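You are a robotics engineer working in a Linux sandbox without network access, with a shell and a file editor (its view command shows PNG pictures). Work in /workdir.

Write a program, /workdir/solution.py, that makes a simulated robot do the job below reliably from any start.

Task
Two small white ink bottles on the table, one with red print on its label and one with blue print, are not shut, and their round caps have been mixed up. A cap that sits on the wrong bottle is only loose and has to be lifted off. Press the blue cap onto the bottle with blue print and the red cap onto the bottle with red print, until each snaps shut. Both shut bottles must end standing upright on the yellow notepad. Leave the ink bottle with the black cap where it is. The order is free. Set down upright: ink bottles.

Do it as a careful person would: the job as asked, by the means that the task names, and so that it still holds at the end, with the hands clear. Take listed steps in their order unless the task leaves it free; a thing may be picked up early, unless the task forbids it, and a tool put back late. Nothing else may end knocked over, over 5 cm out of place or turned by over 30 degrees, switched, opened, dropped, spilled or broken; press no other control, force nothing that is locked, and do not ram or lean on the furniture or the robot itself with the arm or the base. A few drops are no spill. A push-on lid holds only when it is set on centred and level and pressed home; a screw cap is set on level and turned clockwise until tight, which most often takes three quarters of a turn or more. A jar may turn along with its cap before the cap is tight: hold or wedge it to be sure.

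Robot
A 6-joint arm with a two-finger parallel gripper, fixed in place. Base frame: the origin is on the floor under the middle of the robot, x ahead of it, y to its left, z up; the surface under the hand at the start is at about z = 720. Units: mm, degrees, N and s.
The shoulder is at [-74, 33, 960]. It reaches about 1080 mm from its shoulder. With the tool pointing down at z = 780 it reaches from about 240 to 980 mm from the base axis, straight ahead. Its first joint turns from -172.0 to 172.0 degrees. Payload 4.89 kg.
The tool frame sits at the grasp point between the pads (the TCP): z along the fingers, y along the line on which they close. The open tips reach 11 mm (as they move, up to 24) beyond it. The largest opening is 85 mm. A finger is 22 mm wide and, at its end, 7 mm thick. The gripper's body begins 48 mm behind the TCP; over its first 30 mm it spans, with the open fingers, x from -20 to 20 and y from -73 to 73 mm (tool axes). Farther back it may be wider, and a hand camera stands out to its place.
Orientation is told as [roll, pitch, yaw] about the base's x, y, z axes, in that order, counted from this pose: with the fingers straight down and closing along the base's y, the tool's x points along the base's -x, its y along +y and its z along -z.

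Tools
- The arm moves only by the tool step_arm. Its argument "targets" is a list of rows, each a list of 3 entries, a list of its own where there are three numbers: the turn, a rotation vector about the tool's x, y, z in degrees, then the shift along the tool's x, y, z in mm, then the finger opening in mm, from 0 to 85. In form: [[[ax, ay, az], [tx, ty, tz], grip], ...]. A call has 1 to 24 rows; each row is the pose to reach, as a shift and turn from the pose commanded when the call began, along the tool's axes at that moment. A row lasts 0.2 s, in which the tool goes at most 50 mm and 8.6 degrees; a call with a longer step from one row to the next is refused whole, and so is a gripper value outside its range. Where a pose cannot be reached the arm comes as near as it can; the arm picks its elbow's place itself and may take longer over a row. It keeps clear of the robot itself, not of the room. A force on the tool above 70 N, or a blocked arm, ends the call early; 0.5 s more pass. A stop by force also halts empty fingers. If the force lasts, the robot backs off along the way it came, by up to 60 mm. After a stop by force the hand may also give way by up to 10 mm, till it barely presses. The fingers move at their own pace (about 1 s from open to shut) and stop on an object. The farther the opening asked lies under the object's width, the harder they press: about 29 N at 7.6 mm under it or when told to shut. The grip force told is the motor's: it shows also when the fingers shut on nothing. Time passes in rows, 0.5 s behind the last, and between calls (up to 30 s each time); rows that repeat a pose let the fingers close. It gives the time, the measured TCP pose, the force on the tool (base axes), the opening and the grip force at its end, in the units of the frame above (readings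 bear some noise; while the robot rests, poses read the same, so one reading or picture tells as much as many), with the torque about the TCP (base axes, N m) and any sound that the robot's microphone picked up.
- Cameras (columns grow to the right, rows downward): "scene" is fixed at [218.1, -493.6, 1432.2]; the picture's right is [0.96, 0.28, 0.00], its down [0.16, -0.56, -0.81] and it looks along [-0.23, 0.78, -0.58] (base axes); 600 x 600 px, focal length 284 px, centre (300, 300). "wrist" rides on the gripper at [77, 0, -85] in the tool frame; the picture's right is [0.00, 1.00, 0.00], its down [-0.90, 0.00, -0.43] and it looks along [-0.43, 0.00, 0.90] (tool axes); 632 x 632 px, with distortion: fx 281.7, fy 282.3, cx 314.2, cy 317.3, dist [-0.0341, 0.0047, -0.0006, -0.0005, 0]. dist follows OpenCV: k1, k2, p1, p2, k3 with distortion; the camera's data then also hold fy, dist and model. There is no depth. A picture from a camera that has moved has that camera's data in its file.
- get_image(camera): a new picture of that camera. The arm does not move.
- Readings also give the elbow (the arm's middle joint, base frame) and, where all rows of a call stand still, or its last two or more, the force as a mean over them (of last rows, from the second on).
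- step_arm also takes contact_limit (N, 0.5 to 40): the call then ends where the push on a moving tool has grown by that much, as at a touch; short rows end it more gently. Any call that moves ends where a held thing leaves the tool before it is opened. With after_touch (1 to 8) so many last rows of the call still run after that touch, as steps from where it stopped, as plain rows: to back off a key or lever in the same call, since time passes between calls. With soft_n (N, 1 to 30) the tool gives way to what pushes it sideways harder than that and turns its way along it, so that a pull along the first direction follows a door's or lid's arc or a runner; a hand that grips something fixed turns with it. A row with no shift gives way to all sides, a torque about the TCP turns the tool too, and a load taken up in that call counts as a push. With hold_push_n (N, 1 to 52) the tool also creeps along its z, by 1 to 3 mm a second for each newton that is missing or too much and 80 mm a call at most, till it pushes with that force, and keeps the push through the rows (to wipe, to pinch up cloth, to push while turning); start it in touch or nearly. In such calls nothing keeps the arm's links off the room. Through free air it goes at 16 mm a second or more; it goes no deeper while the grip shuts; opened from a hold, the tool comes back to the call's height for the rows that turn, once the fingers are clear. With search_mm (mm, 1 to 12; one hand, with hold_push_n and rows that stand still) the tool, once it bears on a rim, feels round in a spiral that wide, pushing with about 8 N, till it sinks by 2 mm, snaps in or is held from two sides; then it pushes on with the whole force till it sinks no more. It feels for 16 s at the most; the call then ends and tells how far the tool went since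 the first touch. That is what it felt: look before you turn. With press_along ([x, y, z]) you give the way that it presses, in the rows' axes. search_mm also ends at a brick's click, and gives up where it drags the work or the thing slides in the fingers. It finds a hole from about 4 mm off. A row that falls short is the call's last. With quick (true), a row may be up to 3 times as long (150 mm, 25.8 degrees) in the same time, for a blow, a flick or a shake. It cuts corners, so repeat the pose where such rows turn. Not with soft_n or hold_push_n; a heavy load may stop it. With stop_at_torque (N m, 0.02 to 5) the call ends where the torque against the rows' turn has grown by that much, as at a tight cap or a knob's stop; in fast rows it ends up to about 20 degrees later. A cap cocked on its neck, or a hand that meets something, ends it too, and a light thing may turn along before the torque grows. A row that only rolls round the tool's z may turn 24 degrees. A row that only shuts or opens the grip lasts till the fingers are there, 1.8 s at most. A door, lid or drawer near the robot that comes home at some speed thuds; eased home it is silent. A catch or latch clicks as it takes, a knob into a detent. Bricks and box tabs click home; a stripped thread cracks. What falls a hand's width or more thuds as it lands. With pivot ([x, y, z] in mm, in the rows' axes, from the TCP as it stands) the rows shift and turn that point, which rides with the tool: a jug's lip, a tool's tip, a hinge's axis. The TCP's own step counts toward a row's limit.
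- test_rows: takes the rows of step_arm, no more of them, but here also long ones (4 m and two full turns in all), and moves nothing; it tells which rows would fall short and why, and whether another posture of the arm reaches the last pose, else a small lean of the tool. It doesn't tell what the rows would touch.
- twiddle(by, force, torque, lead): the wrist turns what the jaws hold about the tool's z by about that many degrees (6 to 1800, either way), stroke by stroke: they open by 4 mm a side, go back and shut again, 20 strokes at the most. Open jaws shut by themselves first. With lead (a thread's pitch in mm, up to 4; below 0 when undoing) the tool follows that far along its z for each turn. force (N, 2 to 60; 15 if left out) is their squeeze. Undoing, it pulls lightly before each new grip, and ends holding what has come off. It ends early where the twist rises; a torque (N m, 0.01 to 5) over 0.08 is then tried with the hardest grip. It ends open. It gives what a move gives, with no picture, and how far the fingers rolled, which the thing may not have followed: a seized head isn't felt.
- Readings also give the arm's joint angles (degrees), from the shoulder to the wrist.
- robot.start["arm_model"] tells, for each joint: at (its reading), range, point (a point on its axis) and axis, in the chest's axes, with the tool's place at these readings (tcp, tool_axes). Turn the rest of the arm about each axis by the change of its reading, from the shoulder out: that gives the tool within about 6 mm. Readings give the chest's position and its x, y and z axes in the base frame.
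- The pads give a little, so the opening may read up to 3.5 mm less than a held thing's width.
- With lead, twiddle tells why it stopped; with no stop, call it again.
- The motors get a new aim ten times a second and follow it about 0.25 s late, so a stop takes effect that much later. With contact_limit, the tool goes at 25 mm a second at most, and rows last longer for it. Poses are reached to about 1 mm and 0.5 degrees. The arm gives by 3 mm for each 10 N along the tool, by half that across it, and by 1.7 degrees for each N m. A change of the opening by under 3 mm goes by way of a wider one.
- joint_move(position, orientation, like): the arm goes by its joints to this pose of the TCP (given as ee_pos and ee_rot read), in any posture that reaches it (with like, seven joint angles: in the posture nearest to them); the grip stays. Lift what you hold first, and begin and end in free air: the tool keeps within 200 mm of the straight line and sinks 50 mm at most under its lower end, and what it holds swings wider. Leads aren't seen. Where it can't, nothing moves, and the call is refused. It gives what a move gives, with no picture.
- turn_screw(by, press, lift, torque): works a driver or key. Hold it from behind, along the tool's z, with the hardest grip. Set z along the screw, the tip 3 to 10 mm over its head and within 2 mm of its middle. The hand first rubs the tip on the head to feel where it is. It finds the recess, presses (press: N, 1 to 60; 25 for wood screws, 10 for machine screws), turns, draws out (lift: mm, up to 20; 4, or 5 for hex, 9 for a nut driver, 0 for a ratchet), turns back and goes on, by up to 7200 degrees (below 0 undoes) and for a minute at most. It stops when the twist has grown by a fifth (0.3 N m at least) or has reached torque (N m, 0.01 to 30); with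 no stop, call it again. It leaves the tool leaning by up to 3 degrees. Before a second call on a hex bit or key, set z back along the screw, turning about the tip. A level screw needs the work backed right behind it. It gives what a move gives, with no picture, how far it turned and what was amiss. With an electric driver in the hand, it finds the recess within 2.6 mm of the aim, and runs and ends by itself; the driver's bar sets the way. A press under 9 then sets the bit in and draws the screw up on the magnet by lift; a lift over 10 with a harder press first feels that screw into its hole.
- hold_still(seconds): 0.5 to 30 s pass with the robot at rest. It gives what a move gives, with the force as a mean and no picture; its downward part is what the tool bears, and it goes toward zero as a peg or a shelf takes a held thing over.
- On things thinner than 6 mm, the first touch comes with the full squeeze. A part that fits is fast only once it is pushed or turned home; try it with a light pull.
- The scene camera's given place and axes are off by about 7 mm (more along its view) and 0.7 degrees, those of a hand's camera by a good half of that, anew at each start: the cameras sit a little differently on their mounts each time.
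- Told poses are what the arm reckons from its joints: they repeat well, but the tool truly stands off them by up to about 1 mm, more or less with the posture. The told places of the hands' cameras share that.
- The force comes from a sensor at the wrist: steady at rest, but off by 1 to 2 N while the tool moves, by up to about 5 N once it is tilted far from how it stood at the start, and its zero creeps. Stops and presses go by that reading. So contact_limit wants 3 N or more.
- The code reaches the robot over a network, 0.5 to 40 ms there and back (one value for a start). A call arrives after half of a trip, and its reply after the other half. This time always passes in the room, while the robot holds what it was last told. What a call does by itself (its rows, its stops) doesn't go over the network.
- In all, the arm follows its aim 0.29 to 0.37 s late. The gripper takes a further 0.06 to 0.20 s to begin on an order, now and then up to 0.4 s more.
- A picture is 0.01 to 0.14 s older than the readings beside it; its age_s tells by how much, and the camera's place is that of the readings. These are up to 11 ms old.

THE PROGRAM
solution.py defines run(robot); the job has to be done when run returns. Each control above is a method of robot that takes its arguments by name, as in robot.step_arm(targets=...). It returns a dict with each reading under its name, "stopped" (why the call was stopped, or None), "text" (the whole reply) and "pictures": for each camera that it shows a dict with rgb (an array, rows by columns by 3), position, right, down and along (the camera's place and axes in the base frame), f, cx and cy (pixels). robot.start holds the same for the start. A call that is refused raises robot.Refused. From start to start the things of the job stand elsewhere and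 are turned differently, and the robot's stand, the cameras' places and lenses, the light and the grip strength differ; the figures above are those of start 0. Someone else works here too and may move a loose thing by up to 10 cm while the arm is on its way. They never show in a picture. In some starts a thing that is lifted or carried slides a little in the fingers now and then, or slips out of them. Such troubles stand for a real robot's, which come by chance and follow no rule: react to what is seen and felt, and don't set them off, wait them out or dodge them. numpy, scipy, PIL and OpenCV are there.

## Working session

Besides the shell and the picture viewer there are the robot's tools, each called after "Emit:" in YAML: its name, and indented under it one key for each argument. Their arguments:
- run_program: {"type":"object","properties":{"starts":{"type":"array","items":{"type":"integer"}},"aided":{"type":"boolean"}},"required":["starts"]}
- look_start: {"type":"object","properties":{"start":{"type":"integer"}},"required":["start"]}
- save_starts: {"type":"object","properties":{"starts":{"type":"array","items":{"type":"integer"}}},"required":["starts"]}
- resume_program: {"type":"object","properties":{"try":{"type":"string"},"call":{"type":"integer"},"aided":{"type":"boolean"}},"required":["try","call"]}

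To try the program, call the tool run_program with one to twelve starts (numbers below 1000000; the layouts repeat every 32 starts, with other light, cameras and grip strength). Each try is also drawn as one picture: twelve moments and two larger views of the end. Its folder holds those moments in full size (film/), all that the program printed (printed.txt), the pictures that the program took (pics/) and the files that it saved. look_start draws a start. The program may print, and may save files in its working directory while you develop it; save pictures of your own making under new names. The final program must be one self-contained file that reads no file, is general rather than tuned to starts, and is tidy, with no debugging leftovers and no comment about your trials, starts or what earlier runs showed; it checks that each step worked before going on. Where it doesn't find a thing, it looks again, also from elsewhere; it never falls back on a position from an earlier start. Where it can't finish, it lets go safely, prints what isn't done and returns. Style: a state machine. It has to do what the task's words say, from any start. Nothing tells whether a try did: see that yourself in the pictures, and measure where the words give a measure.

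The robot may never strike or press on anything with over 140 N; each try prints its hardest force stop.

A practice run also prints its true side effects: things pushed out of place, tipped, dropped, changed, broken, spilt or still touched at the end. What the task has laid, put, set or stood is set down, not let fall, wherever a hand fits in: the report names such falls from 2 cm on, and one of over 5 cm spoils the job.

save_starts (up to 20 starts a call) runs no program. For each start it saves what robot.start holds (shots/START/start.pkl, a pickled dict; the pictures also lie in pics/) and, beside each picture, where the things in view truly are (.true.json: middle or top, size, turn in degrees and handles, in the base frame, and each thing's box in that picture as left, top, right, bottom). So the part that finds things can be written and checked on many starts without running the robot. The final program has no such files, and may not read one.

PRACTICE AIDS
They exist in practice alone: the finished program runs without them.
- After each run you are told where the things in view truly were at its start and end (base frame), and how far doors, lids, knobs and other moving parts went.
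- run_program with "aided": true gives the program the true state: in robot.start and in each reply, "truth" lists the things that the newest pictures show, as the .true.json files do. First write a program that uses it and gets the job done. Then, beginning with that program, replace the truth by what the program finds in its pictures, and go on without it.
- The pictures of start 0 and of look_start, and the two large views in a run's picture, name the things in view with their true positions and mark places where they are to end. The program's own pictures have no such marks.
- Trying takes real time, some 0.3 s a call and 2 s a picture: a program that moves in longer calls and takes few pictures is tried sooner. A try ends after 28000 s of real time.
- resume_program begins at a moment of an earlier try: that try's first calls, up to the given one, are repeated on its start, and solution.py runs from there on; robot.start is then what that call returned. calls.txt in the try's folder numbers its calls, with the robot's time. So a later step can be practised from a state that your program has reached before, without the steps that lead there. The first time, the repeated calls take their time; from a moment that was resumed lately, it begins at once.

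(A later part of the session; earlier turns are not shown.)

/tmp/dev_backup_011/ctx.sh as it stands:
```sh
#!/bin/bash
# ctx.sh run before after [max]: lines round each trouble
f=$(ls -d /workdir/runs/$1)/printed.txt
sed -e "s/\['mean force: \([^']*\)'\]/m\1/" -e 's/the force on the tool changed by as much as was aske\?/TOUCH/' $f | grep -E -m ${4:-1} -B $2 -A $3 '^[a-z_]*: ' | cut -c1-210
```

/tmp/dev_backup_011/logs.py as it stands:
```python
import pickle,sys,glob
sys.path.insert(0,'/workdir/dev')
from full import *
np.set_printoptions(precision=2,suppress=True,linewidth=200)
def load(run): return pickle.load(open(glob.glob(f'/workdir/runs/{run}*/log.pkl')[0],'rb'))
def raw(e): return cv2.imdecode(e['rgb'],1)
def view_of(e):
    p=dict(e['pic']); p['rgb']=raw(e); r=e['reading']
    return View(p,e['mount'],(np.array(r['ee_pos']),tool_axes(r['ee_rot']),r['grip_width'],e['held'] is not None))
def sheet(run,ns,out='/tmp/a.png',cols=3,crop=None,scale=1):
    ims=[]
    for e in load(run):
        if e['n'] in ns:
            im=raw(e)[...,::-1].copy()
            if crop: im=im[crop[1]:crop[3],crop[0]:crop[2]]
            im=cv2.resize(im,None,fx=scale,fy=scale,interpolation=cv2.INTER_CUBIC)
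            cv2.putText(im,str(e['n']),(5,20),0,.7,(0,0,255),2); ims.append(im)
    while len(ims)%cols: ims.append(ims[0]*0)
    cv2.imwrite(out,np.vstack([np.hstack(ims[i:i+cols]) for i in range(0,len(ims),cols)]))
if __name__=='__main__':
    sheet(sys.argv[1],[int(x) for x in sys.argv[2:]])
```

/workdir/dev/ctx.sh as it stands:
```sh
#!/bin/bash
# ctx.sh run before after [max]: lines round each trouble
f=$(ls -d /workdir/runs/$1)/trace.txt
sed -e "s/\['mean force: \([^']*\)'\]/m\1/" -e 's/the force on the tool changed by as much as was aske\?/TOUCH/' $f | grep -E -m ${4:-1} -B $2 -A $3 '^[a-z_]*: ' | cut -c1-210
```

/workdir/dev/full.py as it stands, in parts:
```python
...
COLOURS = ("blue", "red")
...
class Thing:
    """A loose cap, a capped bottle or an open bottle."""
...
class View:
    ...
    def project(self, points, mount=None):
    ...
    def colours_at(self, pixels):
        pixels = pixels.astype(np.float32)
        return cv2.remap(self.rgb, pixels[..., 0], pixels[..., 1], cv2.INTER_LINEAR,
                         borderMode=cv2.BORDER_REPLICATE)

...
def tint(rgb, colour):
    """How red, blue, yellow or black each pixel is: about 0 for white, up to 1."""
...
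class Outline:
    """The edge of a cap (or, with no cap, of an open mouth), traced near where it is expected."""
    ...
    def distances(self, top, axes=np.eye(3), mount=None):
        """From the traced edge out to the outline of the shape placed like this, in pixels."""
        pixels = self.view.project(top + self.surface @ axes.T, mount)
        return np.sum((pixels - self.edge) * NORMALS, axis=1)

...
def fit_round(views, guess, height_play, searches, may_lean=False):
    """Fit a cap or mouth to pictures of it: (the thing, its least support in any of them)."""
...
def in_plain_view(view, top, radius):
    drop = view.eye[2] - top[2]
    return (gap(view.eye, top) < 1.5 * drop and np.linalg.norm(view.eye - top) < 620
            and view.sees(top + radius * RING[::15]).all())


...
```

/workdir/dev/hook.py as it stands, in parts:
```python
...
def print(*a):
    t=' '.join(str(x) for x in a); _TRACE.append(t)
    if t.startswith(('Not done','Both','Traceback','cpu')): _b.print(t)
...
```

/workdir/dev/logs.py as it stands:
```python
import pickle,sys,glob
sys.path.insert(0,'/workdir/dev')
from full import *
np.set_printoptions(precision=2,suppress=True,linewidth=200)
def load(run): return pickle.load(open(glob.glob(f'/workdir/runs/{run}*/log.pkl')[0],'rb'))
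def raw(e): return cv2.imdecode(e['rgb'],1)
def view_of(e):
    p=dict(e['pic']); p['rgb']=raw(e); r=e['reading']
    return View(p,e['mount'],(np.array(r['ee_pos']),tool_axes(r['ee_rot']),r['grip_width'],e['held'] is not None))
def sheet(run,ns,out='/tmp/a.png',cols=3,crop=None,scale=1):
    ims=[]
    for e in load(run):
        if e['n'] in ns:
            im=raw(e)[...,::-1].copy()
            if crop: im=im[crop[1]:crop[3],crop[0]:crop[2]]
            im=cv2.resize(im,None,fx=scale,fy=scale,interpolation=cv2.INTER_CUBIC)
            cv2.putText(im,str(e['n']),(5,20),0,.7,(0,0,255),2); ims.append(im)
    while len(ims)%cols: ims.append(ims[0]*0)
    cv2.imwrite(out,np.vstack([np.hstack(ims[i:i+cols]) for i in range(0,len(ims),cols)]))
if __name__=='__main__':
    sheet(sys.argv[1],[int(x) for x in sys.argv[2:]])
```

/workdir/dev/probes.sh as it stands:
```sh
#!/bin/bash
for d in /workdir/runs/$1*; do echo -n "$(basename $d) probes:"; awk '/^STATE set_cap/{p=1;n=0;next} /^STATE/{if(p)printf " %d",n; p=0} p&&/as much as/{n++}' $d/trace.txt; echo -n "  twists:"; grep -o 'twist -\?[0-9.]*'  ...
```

Emit:
run_program:
  starts: [48,49,50,51,52,53,54,55,56,57,59,19]
  aided: true

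```text
start 48: the program ran to its end; ended at 233 s after 172 calls; force stops 0; side effects: none; picture: runs/021_start48/film.png
truly, at the start (base frame, mm): ink refill pot middle [200.0, 831.0, 748.0], turned -59.0 degrees; ink refill pot middle [200.0, 671.0, 748.0], turned 0.0 degrees; test log pad middle [5.0, 887.0, 724.0], turned -148.0 degrees; refill pot cap middle [410.0, 681.0, 772.0], turned 0.0 degrees; ink refill pot middle [410.0, 681.0, 748.0], turned 0.0 degrees; refill pot cap middle [200.0, 671.0, 772.0], turned 0.0 degrees; refill pot cap middle [300.0, 770.0, 727.0], turned 0.0 degrees
truly, at the end (base frame, mm): ink refill pot middle [58.0, 860.0, 756.0], turned -49.0 degrees; ink refill pot middle [-17.0, 856.0, 756.0], turned 47.0 degrees; test log pad middle [5.0, 887.0, 724.0], turned -148.0 degrees; refill pot cap middle [-17.0, 856.0, 780.0], turned 50.0 degrees; refill pot cap middle [58.0, 860.0, 780.0], turned 14.0 degrees; marker cap middle [85.0, 1096.0, 846.0], turned 46.0 degrees; marker cap middle [80.0, 1115.0, 848.0], turned 21.0 degrees; marker cap middle [97.0, 1110.0, 848.0], turned 41.0 degrees; marker cap middle [95.0, 1126.0, 848.0], turned -71.0 degrees; marker middle [70.0, 1104.0, 794.0], turned 46.0 degrees; marker middle [68.0, 1121.0, 795.0], turned 21.0 degrees; paper strip middle [-176.0, 931.0, 724.0], its own corners [[-222.0, 782.0, 720.0], [-129.0, 783.0, 738.0], [-132.0, 1080.0, 733.0], [-226.0, 1079.0, 720.0]], 100% lying open; pen cup middle [71.0, 1119.0, 773.0], turned 0.0 degrees; ruler middle [-190.0, 688.0, 721.0], turned 2.0 degrees; edge clip middle [-258.0, 1136.0, 711.0], turned 0.0 degrees
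Both bottles are shut and stand on the notepad.
cpu 10 visits {'survey': 1, 'calibrate': 1, 'plan': 7, 'take_cap': 2, 'set_cap': 2, 'press_cap': 2, 'push_cap': 1, 'take_bottle': 2, 'carry_bottle': 2, 'verify': 1}

start 49: the program ran to its end; ended at 215 s after 164 calls; force stops 0; side effects: none; picture: runs/021_start49/film.png
truly, at the start (base frame, mm): ink refill pot middle [226.0, 680.0, 748.0], turned 100.0 degrees; ink refill pot middle [250.0, 741.0, 748.0], turned 0.0 degrees; test log pad middle [109.0, 955.0, 724.0], turned -113.0 degrees; refill pot cap middle [250.0, 741.0, 772.0], turned 0.0 degrees
truly, at the end (base frame, mm): ink refill pot middle [71.0, 932.0, 756.0], turned 112.0 degrees; ink refill pot middle [138.0, 896.0, 756.0], turned 9.0 degrees; test log pad middle [109.0, 955.0, 724.0], turned -113.0 degrees; marker cap middle [135.0, 1096.0, 846.0], turned 46.0 degrees; marker cap middle [147.0, 1110.0, 848.0], turned 41.0 degrees; marker cap middle [130.0, 1115.0, 848.0], turned 21.0 degrees; marker cap middle [145.0, 1126.0, 848.0], turned -71.0 degrees; refill pot cap middle [71.0, 932.0, 780.0], turned 13.0 degrees; refill pot cap middle [138.0, 896.0, 780.0], turned 15.0 degrees; marker middle [120.0, 1104.0, 794.0], turned 46.0 degrees; marker middle [118.0, 1121.0, 795.0], turned 21.0 degrees; pen cup middle [121.0, 1119.0, 773.0], turned 0.0 degrees; paper strip middle [-126.0, 931.0, 724.0], its own corners [[-172.0, 782.0, 720.0], [-79.0, 783.0, 738.0], [-82.0, 1080.0, 733.0], [-176.0, 1079.0, 720.0]], 100% lying open
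Both bottles are shut and stand on the notepad.
cpu 10 visits {'survey': 1, 'calibrate': 1, 'plan': 7, 'take_cap': 2, 'set_cap': 2, 'press_cap': 2, 'take_bottle': 2, 'carry_bottle': 2, 'verify': 1}

start 50: the program ran to its end; ended at 242 s after 180 calls; force stops 0; side effects: none; picture: runs/021_start50/film.png
truly, at the start (base frame, mm): ink refill pot middle [102.0, 797.0, 748.0], turned 39.0 degrees; ink refill pot middle [250.0, 756.0, 748.0], turned 0.0 degrees; test log pad middle [79.0, 931.0, 724.0], turned 98.0 degrees
truly, at the end (base frame, mm): ink refill pot middle [109.0, 890.0, 756.0], turned 39.0 degrees; ink refill pot middle [32.0, 881.0, 756.0], turned 46.0 degrees; test log pad middle [79.0, 931.0, 724.0], turned 98.0 degrees; marker cap middle [135.0, 1096.0, 846.0], turned 46.0 degrees; refill pot cap middle [109.0, 890.0, 780.0], turned 11.0 degrees; marker cap middle [147.0, 1110.0, 848.0], turned 41.0 degrees; marker cap middle [130.0, 1115.0, 848.0], turned 21.0 degrees; refill pot cap middle [32.0, 881.0, 780.0], turned 52.0 degrees; marker cap middle [145.0, 1126.0, 848.0], turned -71.0 degrees; marker middle [120.0, 1104.0, 794.0], turned 46.0 degrees; marker middle [118.0, 1121.0, 795.0], turned 21.0 degrees; pen cup middle [121.0, 1119.0, 773.0], turned 0.0 degrees; paper strip middle [-126.0, 931.0, 724.0], its own corners [[-172.0, 782.0, 720.0], [-79.0, 783.0, 738.0], [-82.0, 1080.0, 733.0], [-176.0, 1079.0, 720.0]], 100% lying open; ruler middle [-140.0, 688.0, 721.0], turned 2.0 degrees
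Both bottles are shut and stand on the notepad.
cpu 10 visits {'survey': 1, 'calibrate': 1, 'plan': 7, 'take_cap': 2, 'set_cap': 2, 'press_cap': 2, 'take_bottle': 2, 'carry_bottle': 2, 'verify': 1}

start 51: the program ran to its end; ended at 223 s after 169 calls; force stops 0; side effects: none; picture: runs/021_start51/film.png
truly, at the start (base frame, mm): ink refill pot middle [150.0, 471.0, 748.0], turned 0.0 degrees; ink refill pot middle [300.0, 471.0, 748.0], turned 0.0 degrees; test log pad middle [227.0, 701.0, 724.0], turned -136.0 degrees; refill pot cap middle [510.0, 481.0, 772.0], turned 0.0 degrees; ink refill pot middle [510.0, 481.0, 748.0], turned 0.0 degrees; refill pot cap middle [300.0, 471.0, 772.0], turned 0.0 degrees
truly, at the end (base frame, mm): ink refill pot middle [202.0, 737.0, 756.0], turned -1.0 degrees; ink refill pot middle [233.0, 667.0, 756.0], turned 12.0 degrees; test log pad middle [227.0, 701.0, 724.0], turned -136.0 degrees; refill pot cap middle [233.0, 667.0, 780.0], turned 10.0 degrees; refill pot cap middle [202.0, 737.0, 780.0], turned 16.0 degrees; marker cap middle [185.0, 1046.0, 846.0], turned 46.0 degrees; marker cap middle [197.0, 1060.0, 848.0], turned 41.0 degrees; marker cap middle [180.0, 1065.0, 848.0], turned 21.0 degrees; ruler middle [-90.0, 638.0, 721.0], turned 2.0 degrees; marker middle [170.0, 1054.0, 794.0], turned 46.0 degrees; refill pot cap middle [510.0, 481.0, 772.0], turned 0.0 degrees; marker middle [183.0, 1064.0, 794.0], turned 41.0 degrees; marker middle [168.0, 1071.0, 795.0], turned 21.0 degrees; paper strip middle [-76.0, 881.0, 724.0], its own corners [[-122.0, 732.0, 720.0], [-29.0, 733.0, 738.0], [-32.0, 1030.0, 733.0], [-126.0, 1029.0, 720.0]], 100% lying open; ink refill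 pot middle [510.0, 481.0, 748.0], turned 0.0 degrees; pen cup middle [171.0, 1069.0, 773.0], turned 0.0 degrees
Both bottles are shut and stand on the notepad.
cpu 9 visits {'survey': 1, 'calibrate': 1, 'plan': 7, 'take_cap': 2, 'set_cap': 2, 'press_cap': 2, 'take_bottle': 2, 'carry_bottle': 2, 'verify': 1}

start 52: the program ran to its end; ended at 233 s after 175 calls; force stops 0; side effects: none; picture: runs/021_start52/film.png
truly, at the start (base frame, mm): ink refill pot middle [30.0, 700.0, 748.0], turned 128.0 degrees; ink refill pot middle [250.0, 556.0, 748.0], turned 0.0 degrees; test log pad middle [59.0, 902.0, 724.0], turned -70.0 degrees; refill pot cap middle [250.0, 556.0, 772.0], turned 0.0 degrees; refill pot cap middle [460.0, 566.0, 772.0], turned 0.0 degrees; ink refill pot middle [460.0, 566.0, 748.0], turned 0.0 degrees; refill pot cap middle [350.0, 720.0, 727.0], turned 0.0 degrees
truly, at the end (base frame, mm): ink refill pot middle [96.0, 869.0, 756.0], turned 123.0 degrees; ink refill pot middle [18.0, 862.0, 756.0], turned 6.0 degrees; test log pad middle [59.0, 902.0, 724.0], turned -70.0 degrees; refill pot cap middle [18.0, 862.0, 780.0], turned 8.0 degrees; refill pot cap middle [96.0, 869.0, 780.0], turned 16.0 degrees; marker cap middle [135.0, 1046.0, 846.0], turned 46.0 degrees; marker cap middle [130.0, 1065.0, 848.0], turned 21.0 degrees; marker cap middle [147.0, 1060.0, 848.0], turned 41.0 degrees; marker cap middle [145.0, 1076.0, 848.0], turned -71.0 degrees; marker middle [120.0, 1054.0, 794.0], turned 46.0 degrees; marker middle [118.0, 1071.0, 795.0], turned 21.0 degrees; pen cup middle [121.0, 1069.0, 773.0], turned 0.0 degrees; paper strip middle [-126.0, 881.0, 724.0], its own corners [[-172.0,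 732.0, 720.0], [-79.0, 733.0, 738.0], [-82.0, 1030.0, 733.0], [-176.0, 1029.0, 720.0]], 100% lying open; ruler middle [-140.0, 638.0, 721.0], turned 2.0 degrees; edge clip middle [-208.0, 1086.0, 711.0], turned 0.0 degrees
Both bottles are shut and stand on the notepad.
cpu 10 visits {'survey': 1, 'calibrate': 1, 'plan': 7, 'take_cap': 2, 'set_cap': 2, 'press_cap': 2, 'take_bottle': 2, 'carry_bottle': 2, 'verify': 1}

start 53: the program ran to its end; ended at 218 s after 161 calls; force stops 0; side effects: none; picture: runs/021_start53/film.png
truly, at the start (base frame, mm): ink refill pot middle [84.0, 714.0, 748.0], turned -146.0 degrees; ink refill pot middle [300.0, 589.0, 748.0], turned 0.0 degrees; test log pad middle [333.0, 890.0, 724.0], turned -63.0 degrees; ruler middle [-90.0, 638.0, 721.0], turned 2.0 degrees; paper strip middle [-76.0, 881.0, 724.0], its own corners [[-122.0, 732.0, 720.0], [-29.0, 733.0, 738.0], [-32.0, 1030.0, 733.0], [-126.0, 1029.0, 720.0]], 100% lying open; marker cap middle [-368.0, 691.0, 732.0], turned 92.0 degrees; refill pot cap middle [300.0, 589.0, 772.0], turned 0.0 degrees; marker middle [-417.0, 658.0, 731.0], turned 88.0 degrees
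truly, at the end (base frame, mm): ink refill pot middle [349.0, 875.0, 756.0], turned -163.0 degrees; ink refill pot middle [292.0, 822.0, 756.0], turned 6.0 degrees; test log pad middle [333.0, 890.0, 724.0], turned -63.0 degrees; refill pot cap middle [349.0, 875.0, 780.0], turned 3.0 degrees; refill pot cap middle [292.0, 822.0, 780.0], turned 8.0 degrees; marker cap middle [185.0, 1046.0, 846.0], turned 46.0 degrees; marker cap middle [197.0, 1060.0, 848.0], turned 41.0 degrees; marker cap middle [195.0, 1076.0, 848.0], turned -71.0 degrees; marker cap middle [180.0, 1065.0, 848.0], turned 21.0 degrees; marker middle [183.0, 1064.0, 794.0], turned 41.0 degrees; marker middle [170.0, 1054.0, 794.0], turned 46.0 degrees; marker middle [168.0, 1071.0, 795.0], turned 21.0 degrees; pen cup middle [171.0, 1069.0, 773.0], turned 0.0 degrees; ink refill pot middle [510.0, 599.0, 748.0], turned 0.0 degrees
Both bottles are shut and stand on the notepad.
cpu 10 visits {'survey': 1, 'calibrate': 1, 'plan': 7, 'take_cap': 2, 'set_cap': 2, 'press_cap': 2, 'take_bottle': 2, 'carry_bottle': 2, 'verify': 1}

start 54: the program ran to its end; ended at 290 s after 217 calls; force stops 0; side effects: none; picture: runs/021_start54/film.png
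truly, at the start (base frame, mm): ink refill pot middle [179.0, 676.0, 748.0], turned -18.0 degrees; ink refill pot middle [200.0, 582.0, 748.0], turned 0.0 degrees; test log pad middle [106.0, 838.0, 724.0], turned 13.0 degrees; ruler middle [-190.0, 638.0, 721.0], turned 2.0 degrees; marker cap middle [-468.0, 628.0, 732.0], turned -92.0 degrees
truly, at the end (base frame, mm): ink refill pot middle [86.0, 856.0, 756.0], turned -10.0 degrees; ink refill pot middle [124.0, 791.0, 756.0], turned 8.0 degrees; test log pad middle [106.0, 838.0, 724.0], turned 13.0 degrees; refill pot cap middle [124.0, 791.0, 780.0], turned 13.0 degrees; refill pot cap middle [86.0, 856.0, 780.0], turned 12.0 degrees; marker cap middle [85.0, 1046.0, 846.0], turned 46.0 degrees; marker cap middle [97.0, 1060.0, 848.0], turned 41.0 degrees; marker cap middle [80.0, 1065.0, 848.0], turned 21.0 degrees; marker cap middle [95.0, 1076.0, 848.0], turned -71.0 degrees; marker middle [70.0, 1054.0, 794.0], turned 46.0 degrees; marker middle [83.0, 1064.0, 794.0], turned 41.0 degrees; marker middle [68.0, 1071.0, 795.0], turned 21.0 degrees; pen cup middle [71.0, 1069.0, 773.0], turned 0.0 degrees; paper strip middle [-176.0, 881.0, 724.0], its own corners [[-222.0, 732.0, 720.0], [-129.0, 733.0, 738.0], [-132.0, 1030.0, 733.0], [-226.0, 1029.0, 720.0]], 100% lying open; refill pot cap middle [410.0, 592.0, 772.0], turned 0.0 degrees; ruler middle [-190.0, 638.0, 721.0], turned 2.0 degrees
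Both bottles are shut and stand on the notepad.
cpu 17 visits {'survey': 2, 'calibrate': 1, 'plan': 7, 'take_cap': 2, 'set_cap': 2, 'press_cap': 2, 'take_bottle': 2, 'carry_bottle': 2, 'verify': 1}

start 55: the program ran to its end; ended at 361 s after 265 calls; force stops 0; side effects: none; picture: runs/021_start55/film.png
truly, at the start (base frame, mm): ink refill pot middle [161.0, 670.0, 748.0], turned 21.0 degrees; ink refill pot middle [250.0, 658.0, 748.0], turned 0.0 degrees; test log pad middle [126.0, 894.0, 724.0], turned -23.0 degrees; refill pot cap middle [250.0, 658.0, 772.0], turned 0.0 degrees; refill pot cap middle [460.0, 668.0, 772.0], turned 0.0 degrees; ink refill pot middle [460.0, 668.0, 748.0], turned 0.0 degrees; refill pot cap middle [350.0, 770.0, 727.0], turned 0.0 degrees
truly, at the end (base frame, mm): ink refill pot middle [144.0, 856.0, 756.0], turned 24.0 degrees; ink refill pot middle [69.0, 844.0, 756.0], turned -1.0 degrees; test log pad middle [126.0, 894.0, 724.0], turned -23.0 degrees; refill pot cap middle [144.0, 856.0, 780.0], turned 9.0 degrees; refill pot cap middle [69.0, 844.0, 780.0], turned 4.0 degrees; marker cap middle [135.0, 1096.0, 846.0], turned 46.0 degrees; marker cap middle [147.0, 1110.0, 848.0], turned 41.0 degrees; marker cap middle [130.0, 1115.0, 848.0], turned 21.0 degrees; marker cap middle [145.0, 1126.0, 848.0], turned -71.0 degrees; marker middle [120.0, 1104.0, 794.0], turned 46.0 degrees; marker middle [133.0, 1114.0, 794.0], turned 41.0 degrees; marker middle [118.0, 1121.0, 795.0], turned 21.0 degrees; pen cup middle [121.0, 1119.0, 773.0], turned 0.0 degrees; paper strip middle [-126.0, 931.0, 724.0], its own corners [[-172.0, 782.0, 720.0], [-79.0, 783.0, 738.0], [-82.0, 1080.0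, 733.0], [-176.0, 1079.0, 720.0]], 100% lying open; ruler middle [-140.0, 688.0, 721.0], turned 2.0 degrees
Both bottles are shut and stand on the notepad.
cpu 14 visits {'survey': 2, 'calibrate': 1, 'plan': 8, 'take_cap': 2, 'set_cap': 3, 'recover': 1, 'press_cap': 2, 'take_bottle': 2, 'carry_bottle': 2, 'verify': 1}

start 56: the program ran to its end; ended at 226 s after 170 calls; force stops 0; side effects: none; picture: runs/021_start56/film.png
truly, at the start (base frame, mm): ink refill pot middle [659.0, 379.0, 748.0], turned 156.0 degrees; ink refill pot middle [738.0, 314.0, 748.0], turned -45.0 degrees; test log pad middle [1017.0, 394.0, 724.0], turned 143.0 degrees
truly, at the end (base frame, mm): ink refill pot middle [1014.0, 331.0, 756.0], turned 142.0 degrees; ink refill pot middle [953.0, 381.0, 756.0], turned -40.0 degrees; test log pad middle [1017.0, 394.0, 724.0], turned 143.0 degrees; refill pot cap middle [953.0, 381.0, 780.0], turned -41.0 degrees; refill pot cap middle [1014.0, 331.0, 780.0], turned -53.0 degrees; marker cap middle [923.0, 646.0, 848.0], turned -4.0 degrees; refill pot cap middle [894.0, 173.0, 772.0], turned -45.0 degrees; marker cap middle [906.0, 644.0, 846.0], turned 1.0 degrees; marker cap middle [934.0, 659.0, 848.0], turned -116.0 degrees; marker cap middle [915.0, 662.0, 848.0], turned -24.0 degrees; ink refill pot middle [894.0, 173.0, 748.0], turned -45.0 degrees; marker middle [917.0, 659.0, 794.0], turned -4.0 degrees; marker middle [900.0, 661.0, 794.0], turned 1.0 degrees; marker middle [929.0, 672.0, 795.0], turned -116.0 degrees; marker middle [911.0, 675.0, 795.0], turned -24.0 degrees; pen cup middle [911.0, 671.0, 773.0], turned -45.0 degrees
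Both bottles are shut and stand on the notepad.
cpu 10 visits {'survey': 1, 'calibrate': 1, 'plan': 7, 'take_cap': 2, 'set_cap': 2, 'press_cap': 2, 'take_bottle': 2, 'carry_bottle': 2, 'verify': 1}

start 57: the program ran to its end; ended at 247 s after 187 calls; force stops 0; side effects: none; picture: runs/021_start57/film.png
truly, at the start (base frame, mm): ink refill pot middle [126.0, 671.0, 748.0], turned -58.0 degrees; ink refill pot middle [351.0, 650.0, 748.0], turned 0.0 degrees; test log pad middle [123.0, 845.0, 724.0], turned -51.0 degrees
truly, at the end (base frame, mm): ink refill pot middle [155.0, 847.0, 756.0], turned -59.0 degrees; ink refill pot middle [83.0, 823.0, 756.0], turned 7.0 degrees; test log pad middle [123.0, 845.0, 724.0], turned -51.0 degrees; refill pot cap middle [83.0, 823.0, 780.0], turned 9.0 degrees; refill pot cap middle [155.0, 847.0, 780.0], turned 17.0 degrees; marker cap middle [185.0, 1046.0, 846.0], turned 46.0 degrees; marker cap middle [197.0, 1060.0, 848.0], turned 41.0 degrees; marker cap middle [180.0, 1065.0, 848.0], turned 21.0 degrees; marker middle [170.0, 1054.0, 794.0], turned 46.0 degrees; marker middle [168.0, 1071.0, 795.0], turned 21.0 degrees; paper strip middle [-76.0, 881.0, 724.0], its own corners [[-122.0, 732.0, 720.0], [-29.0, 733.0, 738.0], [-32.0, 1030.0, 733.0], [-126.0, 1029.0, 720.0]], 100% lying open; pen cup middle [171.0, 1069.0, 773.0], turned 0.0 degrees; ruler middle [-90.0, 638.0, 721.0], turned 2.0 degrees
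Both bottles are shut and stand on the notepad.
cpu 10 visits {'survey': 1, 'calibrate': 1, 'plan': 7, 'take_cap': 2, 'set_cap': 2, 'press_cap': 2, 'take_bottle': 2, 'carry_bottle': 2, 'verify': 1}

start 59: the program ran to its end; ended at 157 s after 110 calls; force stops 0; side effects: none; picture: runs/021_start59/film.png
truly, at the start (base frame, mm): ink refill pot middle [150.0, 505.0, 748.0], turned 0.0 degrees; ink refill pot middle [300.0, 505.0, 748.0], turned 0.0 degrees; test log pad middle [241.0, 812.0, 724.0], turned 32.0 degrees; ruler middle [-90.0, 638.0, 721.0], turned 2.0 degrees
truly, at the end (base frame, mm): ink refill pot middle [150.0, 505.0, 748.0], turned 0.0 degrees; ink refill pot middle [300.0, 505.0, 748.0], turned 0.0 degrees; test log pad middle [241.0, 812.0, 724.0], turned 32.0 degrees; refill pot cap middle [300.0, 505.0, 772.0], turned 0.0 degrees; refill pot cap middle [510.0, 515.0, 772.0], turned 0.0 degrees
Not done: the blue bottle isn't shut; the blue bottle isn't seen to stand on the notepad; the red bottle isn't shut; the red bottle isn't seen to stand on the notepad.
cpu 34 visits {'survey': 18, 'recover': 17}

start 19: the program ran to its end; ended at 211 s after 162 calls; force stops 0; side effects: none; picture: runs/021_start19/film.png
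truly, at the start (base frame, mm): ink refill pot middle [150.0, 471.0, 748.0], turned 0.0 degrees; ink refill pot middle [300.0, 471.0, 748.0], turned 0.0 degrees; test log pad middle [227.0, 701.0, 724.0], turned -136.0 degrees; refill pot cap middle [510.0, 481.0, 772.0], turned 0.0 degrees; ink refill pot middle [510.0, 481.0, 748.0], turned 0.0 degrees; refill pot cap middle [300.0, 471.0, 772.0], turned 0.0 degrees
truly, at the end (base frame, mm): ink refill pot middle [202.0, 737.0, 756.0], turned -1.0 degrees; ink refill pot middle [230.0, 665.0, 756.0], turned 8.0 degrees; test log pad middle [227.0, 701.0, 724.0], turned -136.0 degrees; refill pot cap middle [230.0, 665.0, 780.0], turned 10.0 degrees; refill pot cap middle [202.0, 737.0, 780.0], turned 12.0 degrees; marker cap middle [185.0, 1046.0, 846.0], turned 46.0 degrees; marker cap middle [197.0, 1060.0, 848.0], turned 41.0 degrees; marker cap middle [180.0, 1065.0, 848.0], turned 21.0 degrees; ruler middle [-90.0, 638.0, 721.0], turned 2.0 degrees; marker cap middle [195.0, 1076.0, 848.0], turned -71.0 degrees; marker middle [170.0, 1054.0, 794.0], turned 46.0 degrees; refill pot cap middle [510.0, 481.0, 772.0], turned 0.0 degrees; marker middle [183.0, 1064.0, 794.0], turned 41.0 degrees; marker middle [168.0, 1071.0, 795.0], turned 21.0 degrees; ink refill pot middle [510.0, 481.0, 748.0], turned 0.0 degrees; paper strip middle [-76.0, 881.0, 724.0], its own corners [[-122.0, 732.0, 720.0], [-29.0, 733.0, 738.0], [-32.0, 1030.0, 733.0], [-126.0, 1029.0, 720.0]], 100% lying open
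Both bottles are shut and stand on the notepad.
cpu 10 visits {'survey': 1, 'calibrate': 1, 'plan': 7, 'take_cap': 2, 'set_cap': 2, 'press_cap': 2, 'take_bottle': 2, 'carry_bottle': 2, 'verify': 1}
```

```bash
cd /workdir && dev/probes.sh 021_; head -22 runs/021_start59/trace.txt | cut -c1-220; echo; sed -n '1,/STATE calibrate/p' runs/021_start54/trace.txt | grep -v '#.*p\[' | cut -c1-220; python3 dev/logs.py 021_start59 3 6 9
```

```text
021_start19 probes: 1 1  twists: grasp pitches: -0.3 -0.1 -0.1 -0.1
021_start48 probes: 1 1  twists: grasp pitches: -0.1 0.1 -0.1 -0.2
021_start49 probes: 1 1  twists: grasp pitches: 0.0 -0.2 -12.0 -5.7
021_start50 probes: 1 4  twists: grasp pitches: -0.2 0.1 -0.2 0.0
021_start51 probes: 1 2  twists: grasp pitches: 0.0 -0.1 0.2 0.0
021_start52 probes: 1 3  twists: grasp pitches: 0.0 0.0 -0.2 -0.1
021_start53 probes: 1 1  twists: grasp pitches: 0.1 0.1 -5.7 -0.1
021_start54 probes: 2 1  twists: grasp pitches: 0.0 0.0 0.2 0.1
021_start55 probes: 9 5 1  twists: grasp pitches: 0.1 0.1 0.1 -0.1
021_start56 probes: 1 1  twists: grasp pitches: 0.1 0.0 -30.2 -17.9
021_start57 probes: 5 1  twists: grasp pitches: 0.0 -0.2 -0.3 -0.3
021_start59 probes:  twists: grasp pitches:
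STATE survey None
  #1 3.6 p[196.4, 553.8, 1019.7] r[0.2, 0.0, 76.4] f[0.5, 0.4, 0.7] g85.1/0 ['mean force: [0.98, 0.46, 0.53]']
  #3 picture
     saw [('blue', '-', None, [315.2, 510.8, 733.4]), (None, 'B', None, [154.6, 508.3, 776.0])]
  #4 7.3 p[237.3, 717.6, 1020.4] r[-0.1, -12.2, 75.9] f[0.3, -0.1, 0.3] g85.1/0 ['mean force: [0.66, 0.88, 0.44]']
  #6 picture
     saw []
  #7 11.8 p[149.8, 480.3, 873.0] r[0.1, -19.7, 79.4] f[0.4, 0.2, 0.4] g85.1/0 ['mean force: [0.37, -0.2, 0.41]']
  #9 picture
     saw [(None, 'B', 'blue', [152.3, 504.8, 776.0])]
  #10 15.6 p[409.0, 449.8, 1020.4] r[-0.2, -0.1, 52.2] f[0.4, 0.1, 0.2] g85.1/0 ['mean force: [0.42, -0.28, 0.79]']
  #12 picture
     saw [('blue', '-', None, [298.8, 516.9, 733.4]), (None, 'B', 'blue', [162.4, 502.1, 776.0])]
  #13 19.3 p[513.7, 584.5, 1020.4] r[0.1, -12.1, 52.2] f[0.8, 0.2, 0.5] g85.1/0 ['mean force: [1.3, 1.01, 0.77]']
  #15 picture
     saw []
  #16 24.8 p[-40.9, 561.3, 1020.5] r[0.1, 0.0, 100.2] f[0.7, 0.2, 0.5] g85.1/0 ['mean force: [-0.04, 0.3, 0.47]']
  #18 picture
     saw [(None, 'B', None, [145.3, 509.1, 776.0])]
  #19 28.8 p[164.5, 486.9, 872.7] r[0.2, -20.1, 130.3] f[1.0, 0.5, 0.9] g85.1/0 ['mean force: [1.17, 0.48, 0.67]']
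  #21 picture
     saw [(None, 'B', 'blue', [150.6, 506.7, 776.0])]

STATE survey None
  #3 picture
     saw [('blue', '-', None, [211.2, 595.3, 733.4]), (None, 'B', None, [176.7, 676.8, 776.0])]
  #6 picture
     saw [('red', '-', None, [294.3, 721.5, 733.4])]
  #9 picture
     saw [('blue', 'B', None, [196.8, 584.6, 778.5]), ('red', '-', None, [295.6, 719.4, 733.4]), (None, 'B', 'blue', [177.5, 677.3, 776.0])]
  #12 picture
     saw [('blue', 'B', 'red', [198.1, 582.8, 778.5]), ('red', '-', None, [297.2, 718.7, 733.4]), (None, 'B', 'blue', [178.8, 676.2, 776.0])]
  #15 picture
     saw [(None, 'B', 'blue', [180.3, 678.1, 776.0])]
  #18 picture
     saw [('red', '-', None, [299.8, 723.4, 733.4]), (None, 'B', 'blue', [179.5, 680.7, 776.0])]
  #21 picture
     saw [('blue', '-', None, [232.5, 595.6, 733.4]), (None, 'B', 'blue', [171.7, 672.2, 776.0])]
  #24 picture
     saw []
  #27 picture
     saw [('red', '-', None, [304.0, 721.4, 733.4]), ('black', 'B', None, [412.3, 592.6, 778.5])]
  #30 picture
     saw [('black', 'B', None, [412.9, 595.0, 778.5])]
  #33 picture
     saw []
  #36 picture
     saw []
     pad (array([ 97.45, 826.37, 728.  ]), array([143.86, 187.28]), 12.264773368835451)
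STATE survey None
  #39 picture
     saw [('blue', '-', None, [218.6, 600.2, 733.4])]
  #42 picture
     saw [('blue', 'B', 'red', [192.5, 584.9, 778.5]), ('red', '-', None, [292.0, 719.9, 733.4]), (None, 'B', None, [173.8, 677.8, 776.0])]
  #45 picture
     saw [('blue', 'B', 'red', [196.7, 584.9, 778.5]), ('red', '-', None, [295.5, 719.7, 733.4]), (None, 'B', 'blue', [177.4, 677.5, 776.0])]
  #48 picture
     saw [('blue', '-', None, [198.5, 605.7, 733.4])]
  #51 picture
     saw [('blue', 'B', None, [196.4, 586.4, 778.5]), ('red', '-', None, [295.8, 721.2, 733.4]), ('black', 'B', None, [402.0, 594.8, 778.5])]
  #54 picture
     saw [('blue', 'B', 'red', [198.0, 582.6, 778.5]), ('red', '-', None, [297.0, 718.5, 733.4]), (None, 'B', 'blue', [178.6, 675.9, 776.0])]
     pad (array([107.94, 830.91, 728.  ]), array([142.52, 188.95]), 12.528807640075684)
STATE calibrate None
```

View /tmp/a.png

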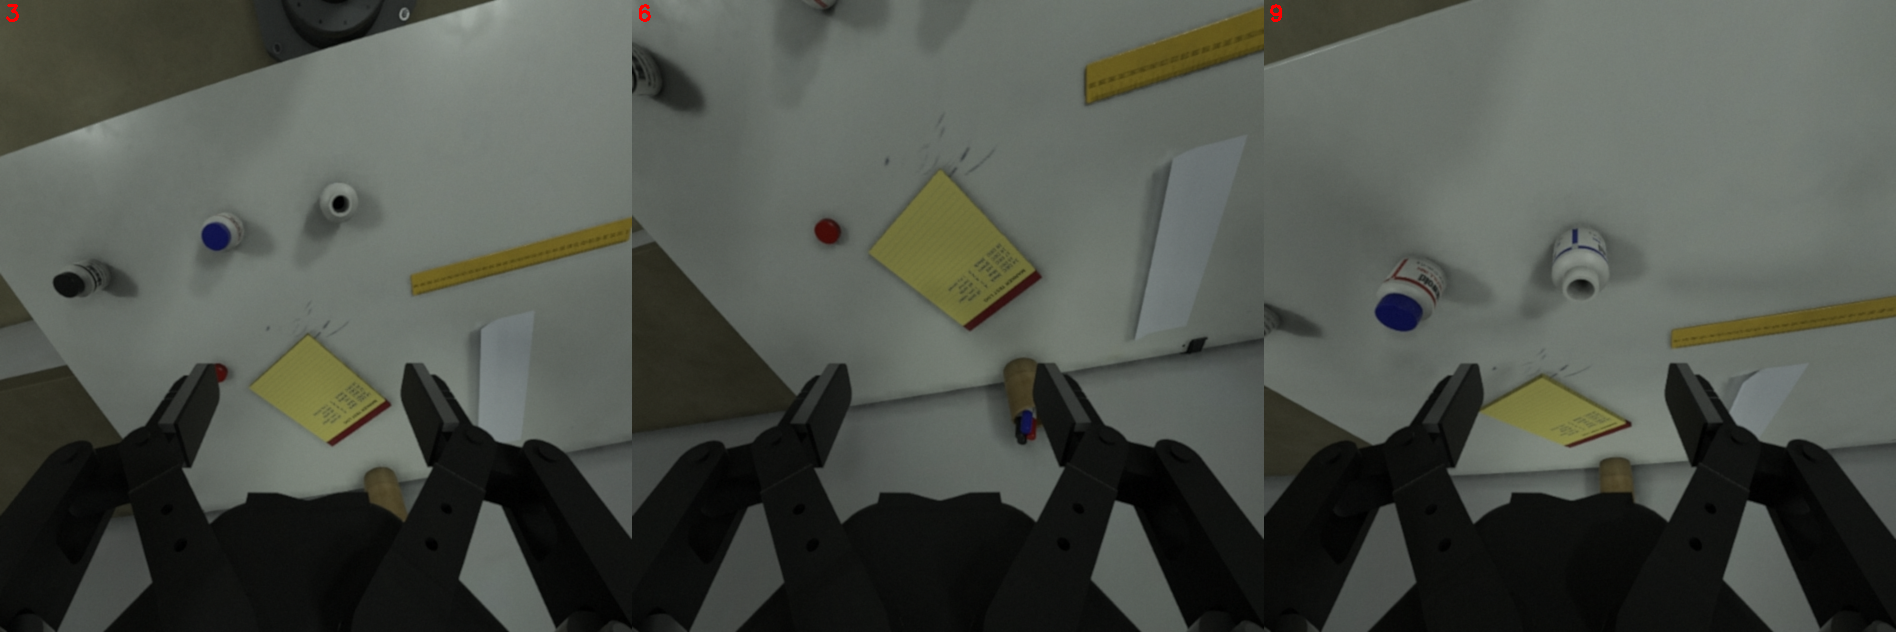

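```bash
cd /workdir && grep "^survey:" runs/021_start59/trace.txt | sort | uniq -c; cd dev; cat > t_bias.py <<'EOF'
import glob,pickle
from logs import *
from multiprocessing import Pool
def one(path):
    out=[]
    L=pickle.load(open(path,'rb')); mount=L[-1]['mount']
    for e in L[:14]:
        if not e.get('truth'): continue
        e['mount']=mount
        v=view_of(e)
        for t in e['truth']:
            if t['name']!='refill pot cap': continue
            top=np.array(t['centre'],float); top[2]=778.5 if top[2]>750 else 733.4
            if not in_plain_view(v,top,18): continue
            c=v.colours_at(v.project(top)[None,None])[0,0]
            col='red' if tint(c,'red')>.3 else 'blue' if tint(c,'blue')>.3 else 'black'
            if col=='black': continue
            f,s=fit_round([v],Thing(top,col),0.01,(8,3,1.5))
            o=Outline(v,col,f.top,2.0); d=o.distances(f.top)[o.weight>.15]
            if len(d)<30: continue
            g,s2=fit_round([v],f,30.,(3,2,1.5))
            out.append((col,np.linalg.norm(v.eye-top),np.mean(d),g.top[2]-top[2],s2))
    return path.split('/')[-2],L[0]['pic']['f'],out
if __name__=='__main__':
    for run,f,out in Pool(2).map(one,sorted(glob.glob('/workdir/runs/01[59]*/log.pkl')+glob.glob('/workdir/runs/02*/log.pkl'))):
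        s=''
        for col in COLOURS:
            for name,sel in (('far',lambda d:d>280),('near',lambda d:d<=280)):
                x=[o for o in out if o[0]==col and sel(o[1])]
                s+=' | %s %s '%(col,name)+('%.2fpx %5.1fmm'%(np.mean([o[2] for o in x]),np.mean([o[3] for o in x])) if x else ' '*14)
        print(run,'f %.0f'%f,s)
EOF
python3 t_bias.py
```

```text
     17 survey: row 1 steps farther than a row can; nothing moved
015_start35 f 282  | blue far 0.33px  -7.2mm | blue near 0.22px  -1.6mm | red far 0.29px  -5.9mm | red near 0.24px  -2.4mm
015_start38 f 282  | blue far 0.28px  -6.8mm | blue near 0.21px  -1.5mm | red far 0.32px  -6.9mm | red near 0.26px  -2.4mm
015_start39 f 282  | blue far 0.21px  -4.6mm | blue near 0.10px  -0.7mm | red far 0.17px  -3.5mm | red near 0.12px  -1.1mm
015_start40 f 282  | blue far 0.37px  -6.6mm | blue near 0.32px  -2.4mm | red far 0.40px  -9.0mm | red near 0.34px  -3.1mm
015_start42 f 282  | blue far 0.25px  -5.0mm | blue near 0.22px  -1.4mm | red far 0.19px  -4.6mm | red near               
015_start43 f 282  | blue far 0.51px -10.9mm | blue near 0.29px  -2.0mm | red far 0.36px  -7.4mm | red near 0.29px  -2.9mm
015_start44 f 282  | blue far 0.22px  -4.3mm | blue near 0.25px  -1.5mm | red far 0.20px  -5.5mm | red near 0.26px  -1.9mm
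015_start46 f 282  | blue far 0.44px -10.0mm | blue near 0.27px  -1.9mm | red far 0.31px  -6.1mm | red near 0.27px  -2.9mm
015_start64 f 282  | blue far 0.67px -14.4mm | blue near 0.33px  -2.2mm | red far 0.53px -12.8mm | red near 0.33px  -2.6mm
015_start65 f 282  | blue far 0.14px  -2.7mm | blue near 0.17px  -1.1mm | red far 0.20px  -3.8mm | red near 0.19px  -1.7mm
015_start66 f 282  | blue far 0.48px  -8.4mm | blue near 0.17px  -1.3mm | red far 0.35px  -8.0mm | red near 0.27px  -2.5mm
015_start67 f 282  | blue far 0.46px -10.3mm | blue near 0.31px  -2.3mm | red far 0.43px  -8.6mm | red near 0.31px  -2.9mm
019_start17 f 282  | blue far 0.47px  -9.5mm | blue near 0.27px  -2.4mm | red far 0.44px  -9.1mm | red near 0.33px  -3.1mm
019_start21 f 282  | blue far 0.59px -12.1mm | blue near 0.29px  -2.2mm | red far 0.45px -10.5mm | red near 0.36px  -3.6mm
019_start23 f 282  | blue far 0.23px  -4.9mm | blue near 0.18px  -1.3mm | red far 0.30px  -6.1mm | red near 0.24px  -2.2mm
019_start24 f 282  | blue far 0.48px -11.5mm | blue near 0.28px  -2.4mm | red far 0.48px -11.2mm | red near 0.37px  -3.3mm
020_start58 f 282  | blue far 0.50px -11.4mm | blue near 0.25px  -2.0mm | red far 0.43px  -9.3mm | red near 0.32px  -3.0mm
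020_start73 f 282  | blue far 0.53px -12.8mm | blue near 0.34px  -2.6mm | red far 0.50px -10.8mm | red near 0.38px  -3.3mm
020_start88 f 282  | blue far 0.34px  -8.2mm | blue near 0.23px  -1.7mm | red far 0.33px  -7.1mm | red near 0.26px  -2.3mm
021_start19 f 282  | blue far 0.30px  -4.7mm | blue near 0.24px  -1.6mm | red far 0.22px  -5.6mm | red near               
021_start48 f 282  | blue far 0.26px  -5.5mm | blue near 0.12px  -0.9mm | red far 0.28px  -5.5mm | red near 0.20px  -1.9mm
021_start49 f 282  | blue far 0.22px  -4.1mm | blue near 0.09px  -0.8mm | red far 0.24px  -5.0mm | red near 0.17px  -1.4mm
021_start50 f 282  | blue far 0.44px  -9.6mm | blue near 0.25px  -2.0mm | red far 0.46px  -9.9mm | red near 0.36px  -3.1mm
021_start51 f 282  | blue far 0.36px  -5.1mm | blue near 0.32px  -2.2mm | red far 0.39px -10.2mm | red near               
021_start52 f 282  | blue far 0.21px  -4.4mm | blue near 0.06px  -0.4mm | red far 0.18px  -4.1mm | red near 0.12px  -1.2mm
021_start53 f 282  | blue far 0.37px  -8.5mm | blue near 0.33px  -2.3mm | red far 0.40px  -9.2mm | red near 0.32px  -3.1mm
021_start54 f 282  | blue far 0.46px -10.2mm | blue near 0.19px  -1.2mm | red far 0.45px  -9.7mm | red near               
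021_start55 f 282  | blue far 0.43px  -9.6mm | blue near 0.33px  -2.2mm | red far 0.46px -10.7mm | red near 0.33px  -3.3mm
021_start56 f 282  | blue far 0.48px -10.9mm | blue near 0.39px  -3.1mm | red far 0.48px -10.7mm | red near 0.42px  -4.3mm
021_start57 f 282  | blue far 0.13px  -2.9mm | blue near 0.04px  -0.4mm | red far 0.17px  -3.7mm | red near 0.12px  -1.1mm
021_start59 f 282  | blue far 0.79px -25.1mm | blue near 0.48px -14.2mm | red far 0.92px -25.5mm | red near               
```

```bash
cd /workdir && dev/ctx.sh 021_start59 8 5; sed -n '/STATE take_cap/,/STATE recover/p' runs/021_start55/trace.txt | sed -e "s/\['mean force: \([^']*\)'\]/m\1/" -e 's/the force on the tool changed by as much as was aske\?/TOUCH/' | grep "TOUCH\|held\|measured\|grasped\|STATE" | cut -c1-170 | head -44
```

```text
  #87 picture
     saw [('blue', '-', None, [294.2, 527.2, 733.4])]
  #88 149.5 p[617.5, 406.7, 1020.1] r[0.1, -11.8, 35.7] f[0.1, 0.0, 0.7] g85.1/0 m[1.33, 0.52, 1.04]
  #90 picture
     saw []
  #91 154.6 p[155.9, 394.1, 1018.0] r[-0.5, -6.0, 85.2] f[1.2, -0.1, 0.5] g85.1/0 ['out of reach, approached as far as the arm can: row 11 (row 11: the ar']
  #93 picture
     saw [('blue', '-', None, [318.1, 529.1, 733.4]), (None, 'B', 'blue', [153.0, 502.8, 776.0])]
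survey: row 1 steps farther than a row can; nothing moved
STATE recover None
STATE survey None
survey: row 1 steps farther than a row can; nothing moved
STATE recover None
STATE survey None
STATE take_cap blue
     measured blue [249.3  658.23 778.72] lean 0 to 0
     grasped [-0.44  0.14 10.98]
     held [-0.72  0.84 11.61] twist -0.0 True
STATE plan blue
STATE set_cap blue
     measured None [160.43 670.24 777.13] lean 0 to 0
     held [-1.33  0.75 12.05] twist -0.0 True
     held [-1.32  0.86 12.03] twist -0.0 True
  #80 100.1 p[161.4, 669.5, 800.9] r[-0.2, 0.2, 81.5] f[0.0, -0.3, 1.5] g31.6/37 ['stopped in row 7: TOUCH'] TRUE cap in hand [-0.5   0.53 17.9 ] tilt 0
  #83 104.9 p[161.1, 668.8, 800.9] r[-0.2, 0.2, 81.5] f[-0.2, -1.2, 0.5] g31.6/37 ['stopped in row 8: TOUCH'] TRUE cap in hand [-0.25  0.19 17.9 ] tilt 0
  #87 111.0 p[160.5, 669.1, 800.7] r[-0.2, 0.2, 81.5] f[-0.4, -0.9, 0.3] g31.6/37 ['stopped in row 8: TOUCH'] TRUE cap in hand [-0.88  0.69 17.69] tilt 0
  #93 119.6 p[162.0, 668.4, 800.9] r[-0.2, 0.2, 81.5] f[-0.1, -0.7, 1.0] g31.6/37 ['stopped in row 8: TOUCH'] TRUE cap in hand [-0.66  0.15 17.9 ] tilt 0
  #99 128.0 p[160.9, 668.6, 800.7] r[-0.2, 0.2, 81.5] f[-0.2, -0.3, 0.6] g31.6/37 ['stopped in row 7: TOUCH'] TRUE cap in hand [-0.47  0.02 17.7 ] tilt 0
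  #104 135.6 p[160.2, 669.8, 800.7] r[-0.2, 0.2, 81.5] f[-0.3, -0.4, 0.8] g31.6/38 ['stopped in row 9: TOUCH'] TRUE cap in hand [-0.23  0.29 17.7 ] tilt 0
  #108 141.5 p[161.5, 668.0, 800.8] r[-0.2, 0.2, 81.5] f[0.5, -0.9, 0.7] g31.6/36 ['stopped in row 7: TOUCH'] TRUE cap in hand [-1.13 -0.28 17.8 ] tilt 0
  #114 150.1 p[160.1, 667.9, 800.8] r[-0.2, 0.2, 81.5] f[-0.2, -0.6, 1.2] g31.6/37 ['stopped in row 8: TOUCH'] TRUE cap in hand [-0.15  0.18 17.8 ] tilt 0
  #120 158.5 p[161.7, 669.6, 800.9] r[-0.2, 0.2, 81.5] f[-0.6, -0.7, 1.0] g31.6/37 ['stopped in row 6: TOUCH'] TRUE cap in hand [-0.5  -0.18 17.9 ] tilt 0
STATE recover blue
STATE take_cap red
     measured red [349.39 770.24 732.98] lean 0 to 0
     grasped [ 0.    0.75 12.42]
STATE plan red
STATE set_cap red
     measured None [249.21 658.28 777.15] lean 0 to 0
     held [-0.8   0.89 12.61] twist -0.0 True
     held [-0.67  0.79 12.39] twist -0.0 True
  #201 274.5 p[250.2, 657.9, 791.7] r[0.0, 0.1, 73.9] f[0.1, -0.9, 1.1] g32.0/37 ['stopped in row 16: TOUCH'] TRUE cap in hand [-0.07  0.22 18.7 ] tilt 0
STATE press_cap red
  #202 277.4 p[250.3, 658.8, 790.8] r[0.0, 0.0, 73.9] f[-0.3, -0.6, 1.5] g32.0/37 ['heard: snap', 'stopped in row 12: TOUCH'] TRUE cap in hand [-0.11  0.34 18.8 ] tilt 0
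STATE plan red
STATE take_bottle blue
     measured blue [160.52 671.05 778.86] lean 0 to 0
     grasped [-0.08 -0.72 11.64]
     held [-0.55  1.26 12.13] twist -0.0 True
STATE carry_bottle blue
     held [-0.49  0.79 12.  ] twist -0.0 True
  #228 312.9 p[144.2, 856.2, 798.5] r[0.0, 0.0, 84.1] f[-0.5, -0.5, 0.7] g31.6/37 ['stopped in row 15: TOUCH'] TRUE cap in hand [ 0.22  0.18 18.5 ] tilt 0
STATE plan blue
STATE take_bottle red
     measured red [249.27 658.92 778.68] lean 0 to 0
     grasped [ 0.61  0.01 10.82]
     held [-0.    1.01 10.97] twist -0.0 True
STATE carry_bottle red
```

```bash
cd /workdir && grep -h "out of reach, appro\|fell short" runs/0*/trace.txt | cut -c1-250 | head; grep -n "^91 \|^88 " runs/021_start59/calls.txt;  sed -n '/STATE recover/,/STATE press_cap/p' runs/021_start55/trace.txt | sed -e "s/\['mean force: \([^']*\)'\]/m\1/" -e 's/the force on the tool changed by as much as was aske\?/TOUCH/' | grep "TOUCH\|held\|measured\|grasped\|STATE" | cut -c1-170 | head -14; cd dev; python3 - <<'EOF'
from logs import *
L=load('021_start55')
ns=[e['n'] for e in L if e['held'] and 60<e['n']<80]; print(ns)
for e in L:
    if e['n'] in ns: print([(t['name'],t['centre']) for t in e['truth'] if 'pot' in t['name']])
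sheet('021_start55',ns[-3:],cols=3,crop=(160,130,480,430),scale=2)
EOF
```

```text
  #40 51.6 p[299.3, 686.2, 818.4] r[0.2, 43.5, 70.3] f[2.7, 0.6, -0.4] g52.5/0 ['out of reach, approached as far as the arm can: row 7 (row 7: joint 3 ']
  #69 96.2 p[299.3, 690.1, 818.8] r[0.0, 42.6, 70.3] f[3.3, 0.7, -0.6] g52.0/0 ['out of reach, approached as far as the arm can: row 7 (row 7: joint 3 ']
  #91 154.6 p[155.9, 394.1, 1018.0] r[-0.5, -6.0, 85.2] f[1.2, -0.1, 0.5] g85.1/0 ['out of reach, approached as far as the arm can: row 11 (row 11: the ar']
88:88 149.5 s step_arm
91:91 154.6 s step_arm
STATE recover blue
STATE survey blue
STATE plan blue
STATE set_cap blue
     measured None [160.4  670.44 777.67] lean 0 to 0
     held [-1.11  0.92 11.88] twist -0.0 True
     held [-0.95  0.76 11.91] twist -0.0 True
  #146 193.2 p[161.5, 669.3, 800.8] r[-0.1, 0.2, 81.6] f[0.6, -1.2, 0.4] g31.6/36 ['stopped in row 8: TOUCH'] TRUE cap in hand [-0.83 -0.36 17.8 ] tilt 0
  #149 198.3 p[160.6, 669.7, 800.7] r[-0.1, 0.2, 81.6] f[0.4, -0.5, 0.4] g31.6/37 ['stopped in row 9: TOUCH'] TRUE cap in hand [-0.42 -0.32 17.7 ] tilt 0
  #155 207.0 p[160.5, 669.0, 800.8] r[-0.1, 0.2, 81.6] f[-0.5, -1.0, 0.7] g31.6/37 ['stopped in row 8: TOUCH'] TRUE cap in hand [-0.14 -0.46 17.8 ] tilt 0
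  #161 215.6 p[161.6, 669.1, 800.5] r[-0.1, 0.2, 81.6] f[0.2, -0.6, 0.2] g31.6/36 ['stopped in row 8: TOUCH'] TRUE cap in hand [-1.01 -0.23 17.5 ] tilt 0
  #167 225.9 p[161.1, 670.5, 791.3] r[-0.1, 0.2, 81.6] f[-0.4, -0.8, 1.3] g31.6/37 ['stopped in row 16: TOUCH'] TRUE cap in hand [-0.54  0.2  18.3 ] tilt 0
STATE press_cap blue
[65, 69, 72, 75]
[('ink refill pot', [161.0, 670.0, 748.0]), ('ink refill pot', [250.0, 658.0, 748.0]), ('refill pot cap', [249.0, 658.0, 790.0]), ('refill pot cap', [350.0, 770.0, 727.0]), ('refill pot cap', [460.0, 668.0, 772.0]), ('ink refill pot', [460.0, 668.0, 748.0])]
[('ink refill pot', [161.0, 670.0, 748.0]), ('ink refill pot', [250.0, 658.0, 748.0]), ('refill pot cap', [216.0, 705.0, 804.0]), ('refill pot cap', [350.0, 770.0, 727.0]), ('refill pot cap', [460.0, 668.0, 772.0]), ('ink refill pot', [460.0, 668.0, 748.0])]
[('ink refill pot', [161.0, 670.0, 748.0]), ('ink refill pot', [250.0, 658.0, 748.0]), ('refill pot cap', [117.0, 720.0, 804.0]), ('refill pot cap', [350.0, 770.0, 727.0]), ('refill pot cap', [460.0, 668.0, 772.0]), ('ink refill pot', [460.0, 668.0, 748.0])]
[('ink refill pot', [161.0, 670.0, 748.0]), ('ink refill pot', [250.0, 658.0, 748.0]), ('refill pot cap', [161.0, 669.0, 839.0]), ('refill pot cap', [350.0, 770.0, 727.0]), ('refill pot cap', [460.0, 668.0, 772.0]), ('ink refill pot', [460.0, 668.0, 748.0])]
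```

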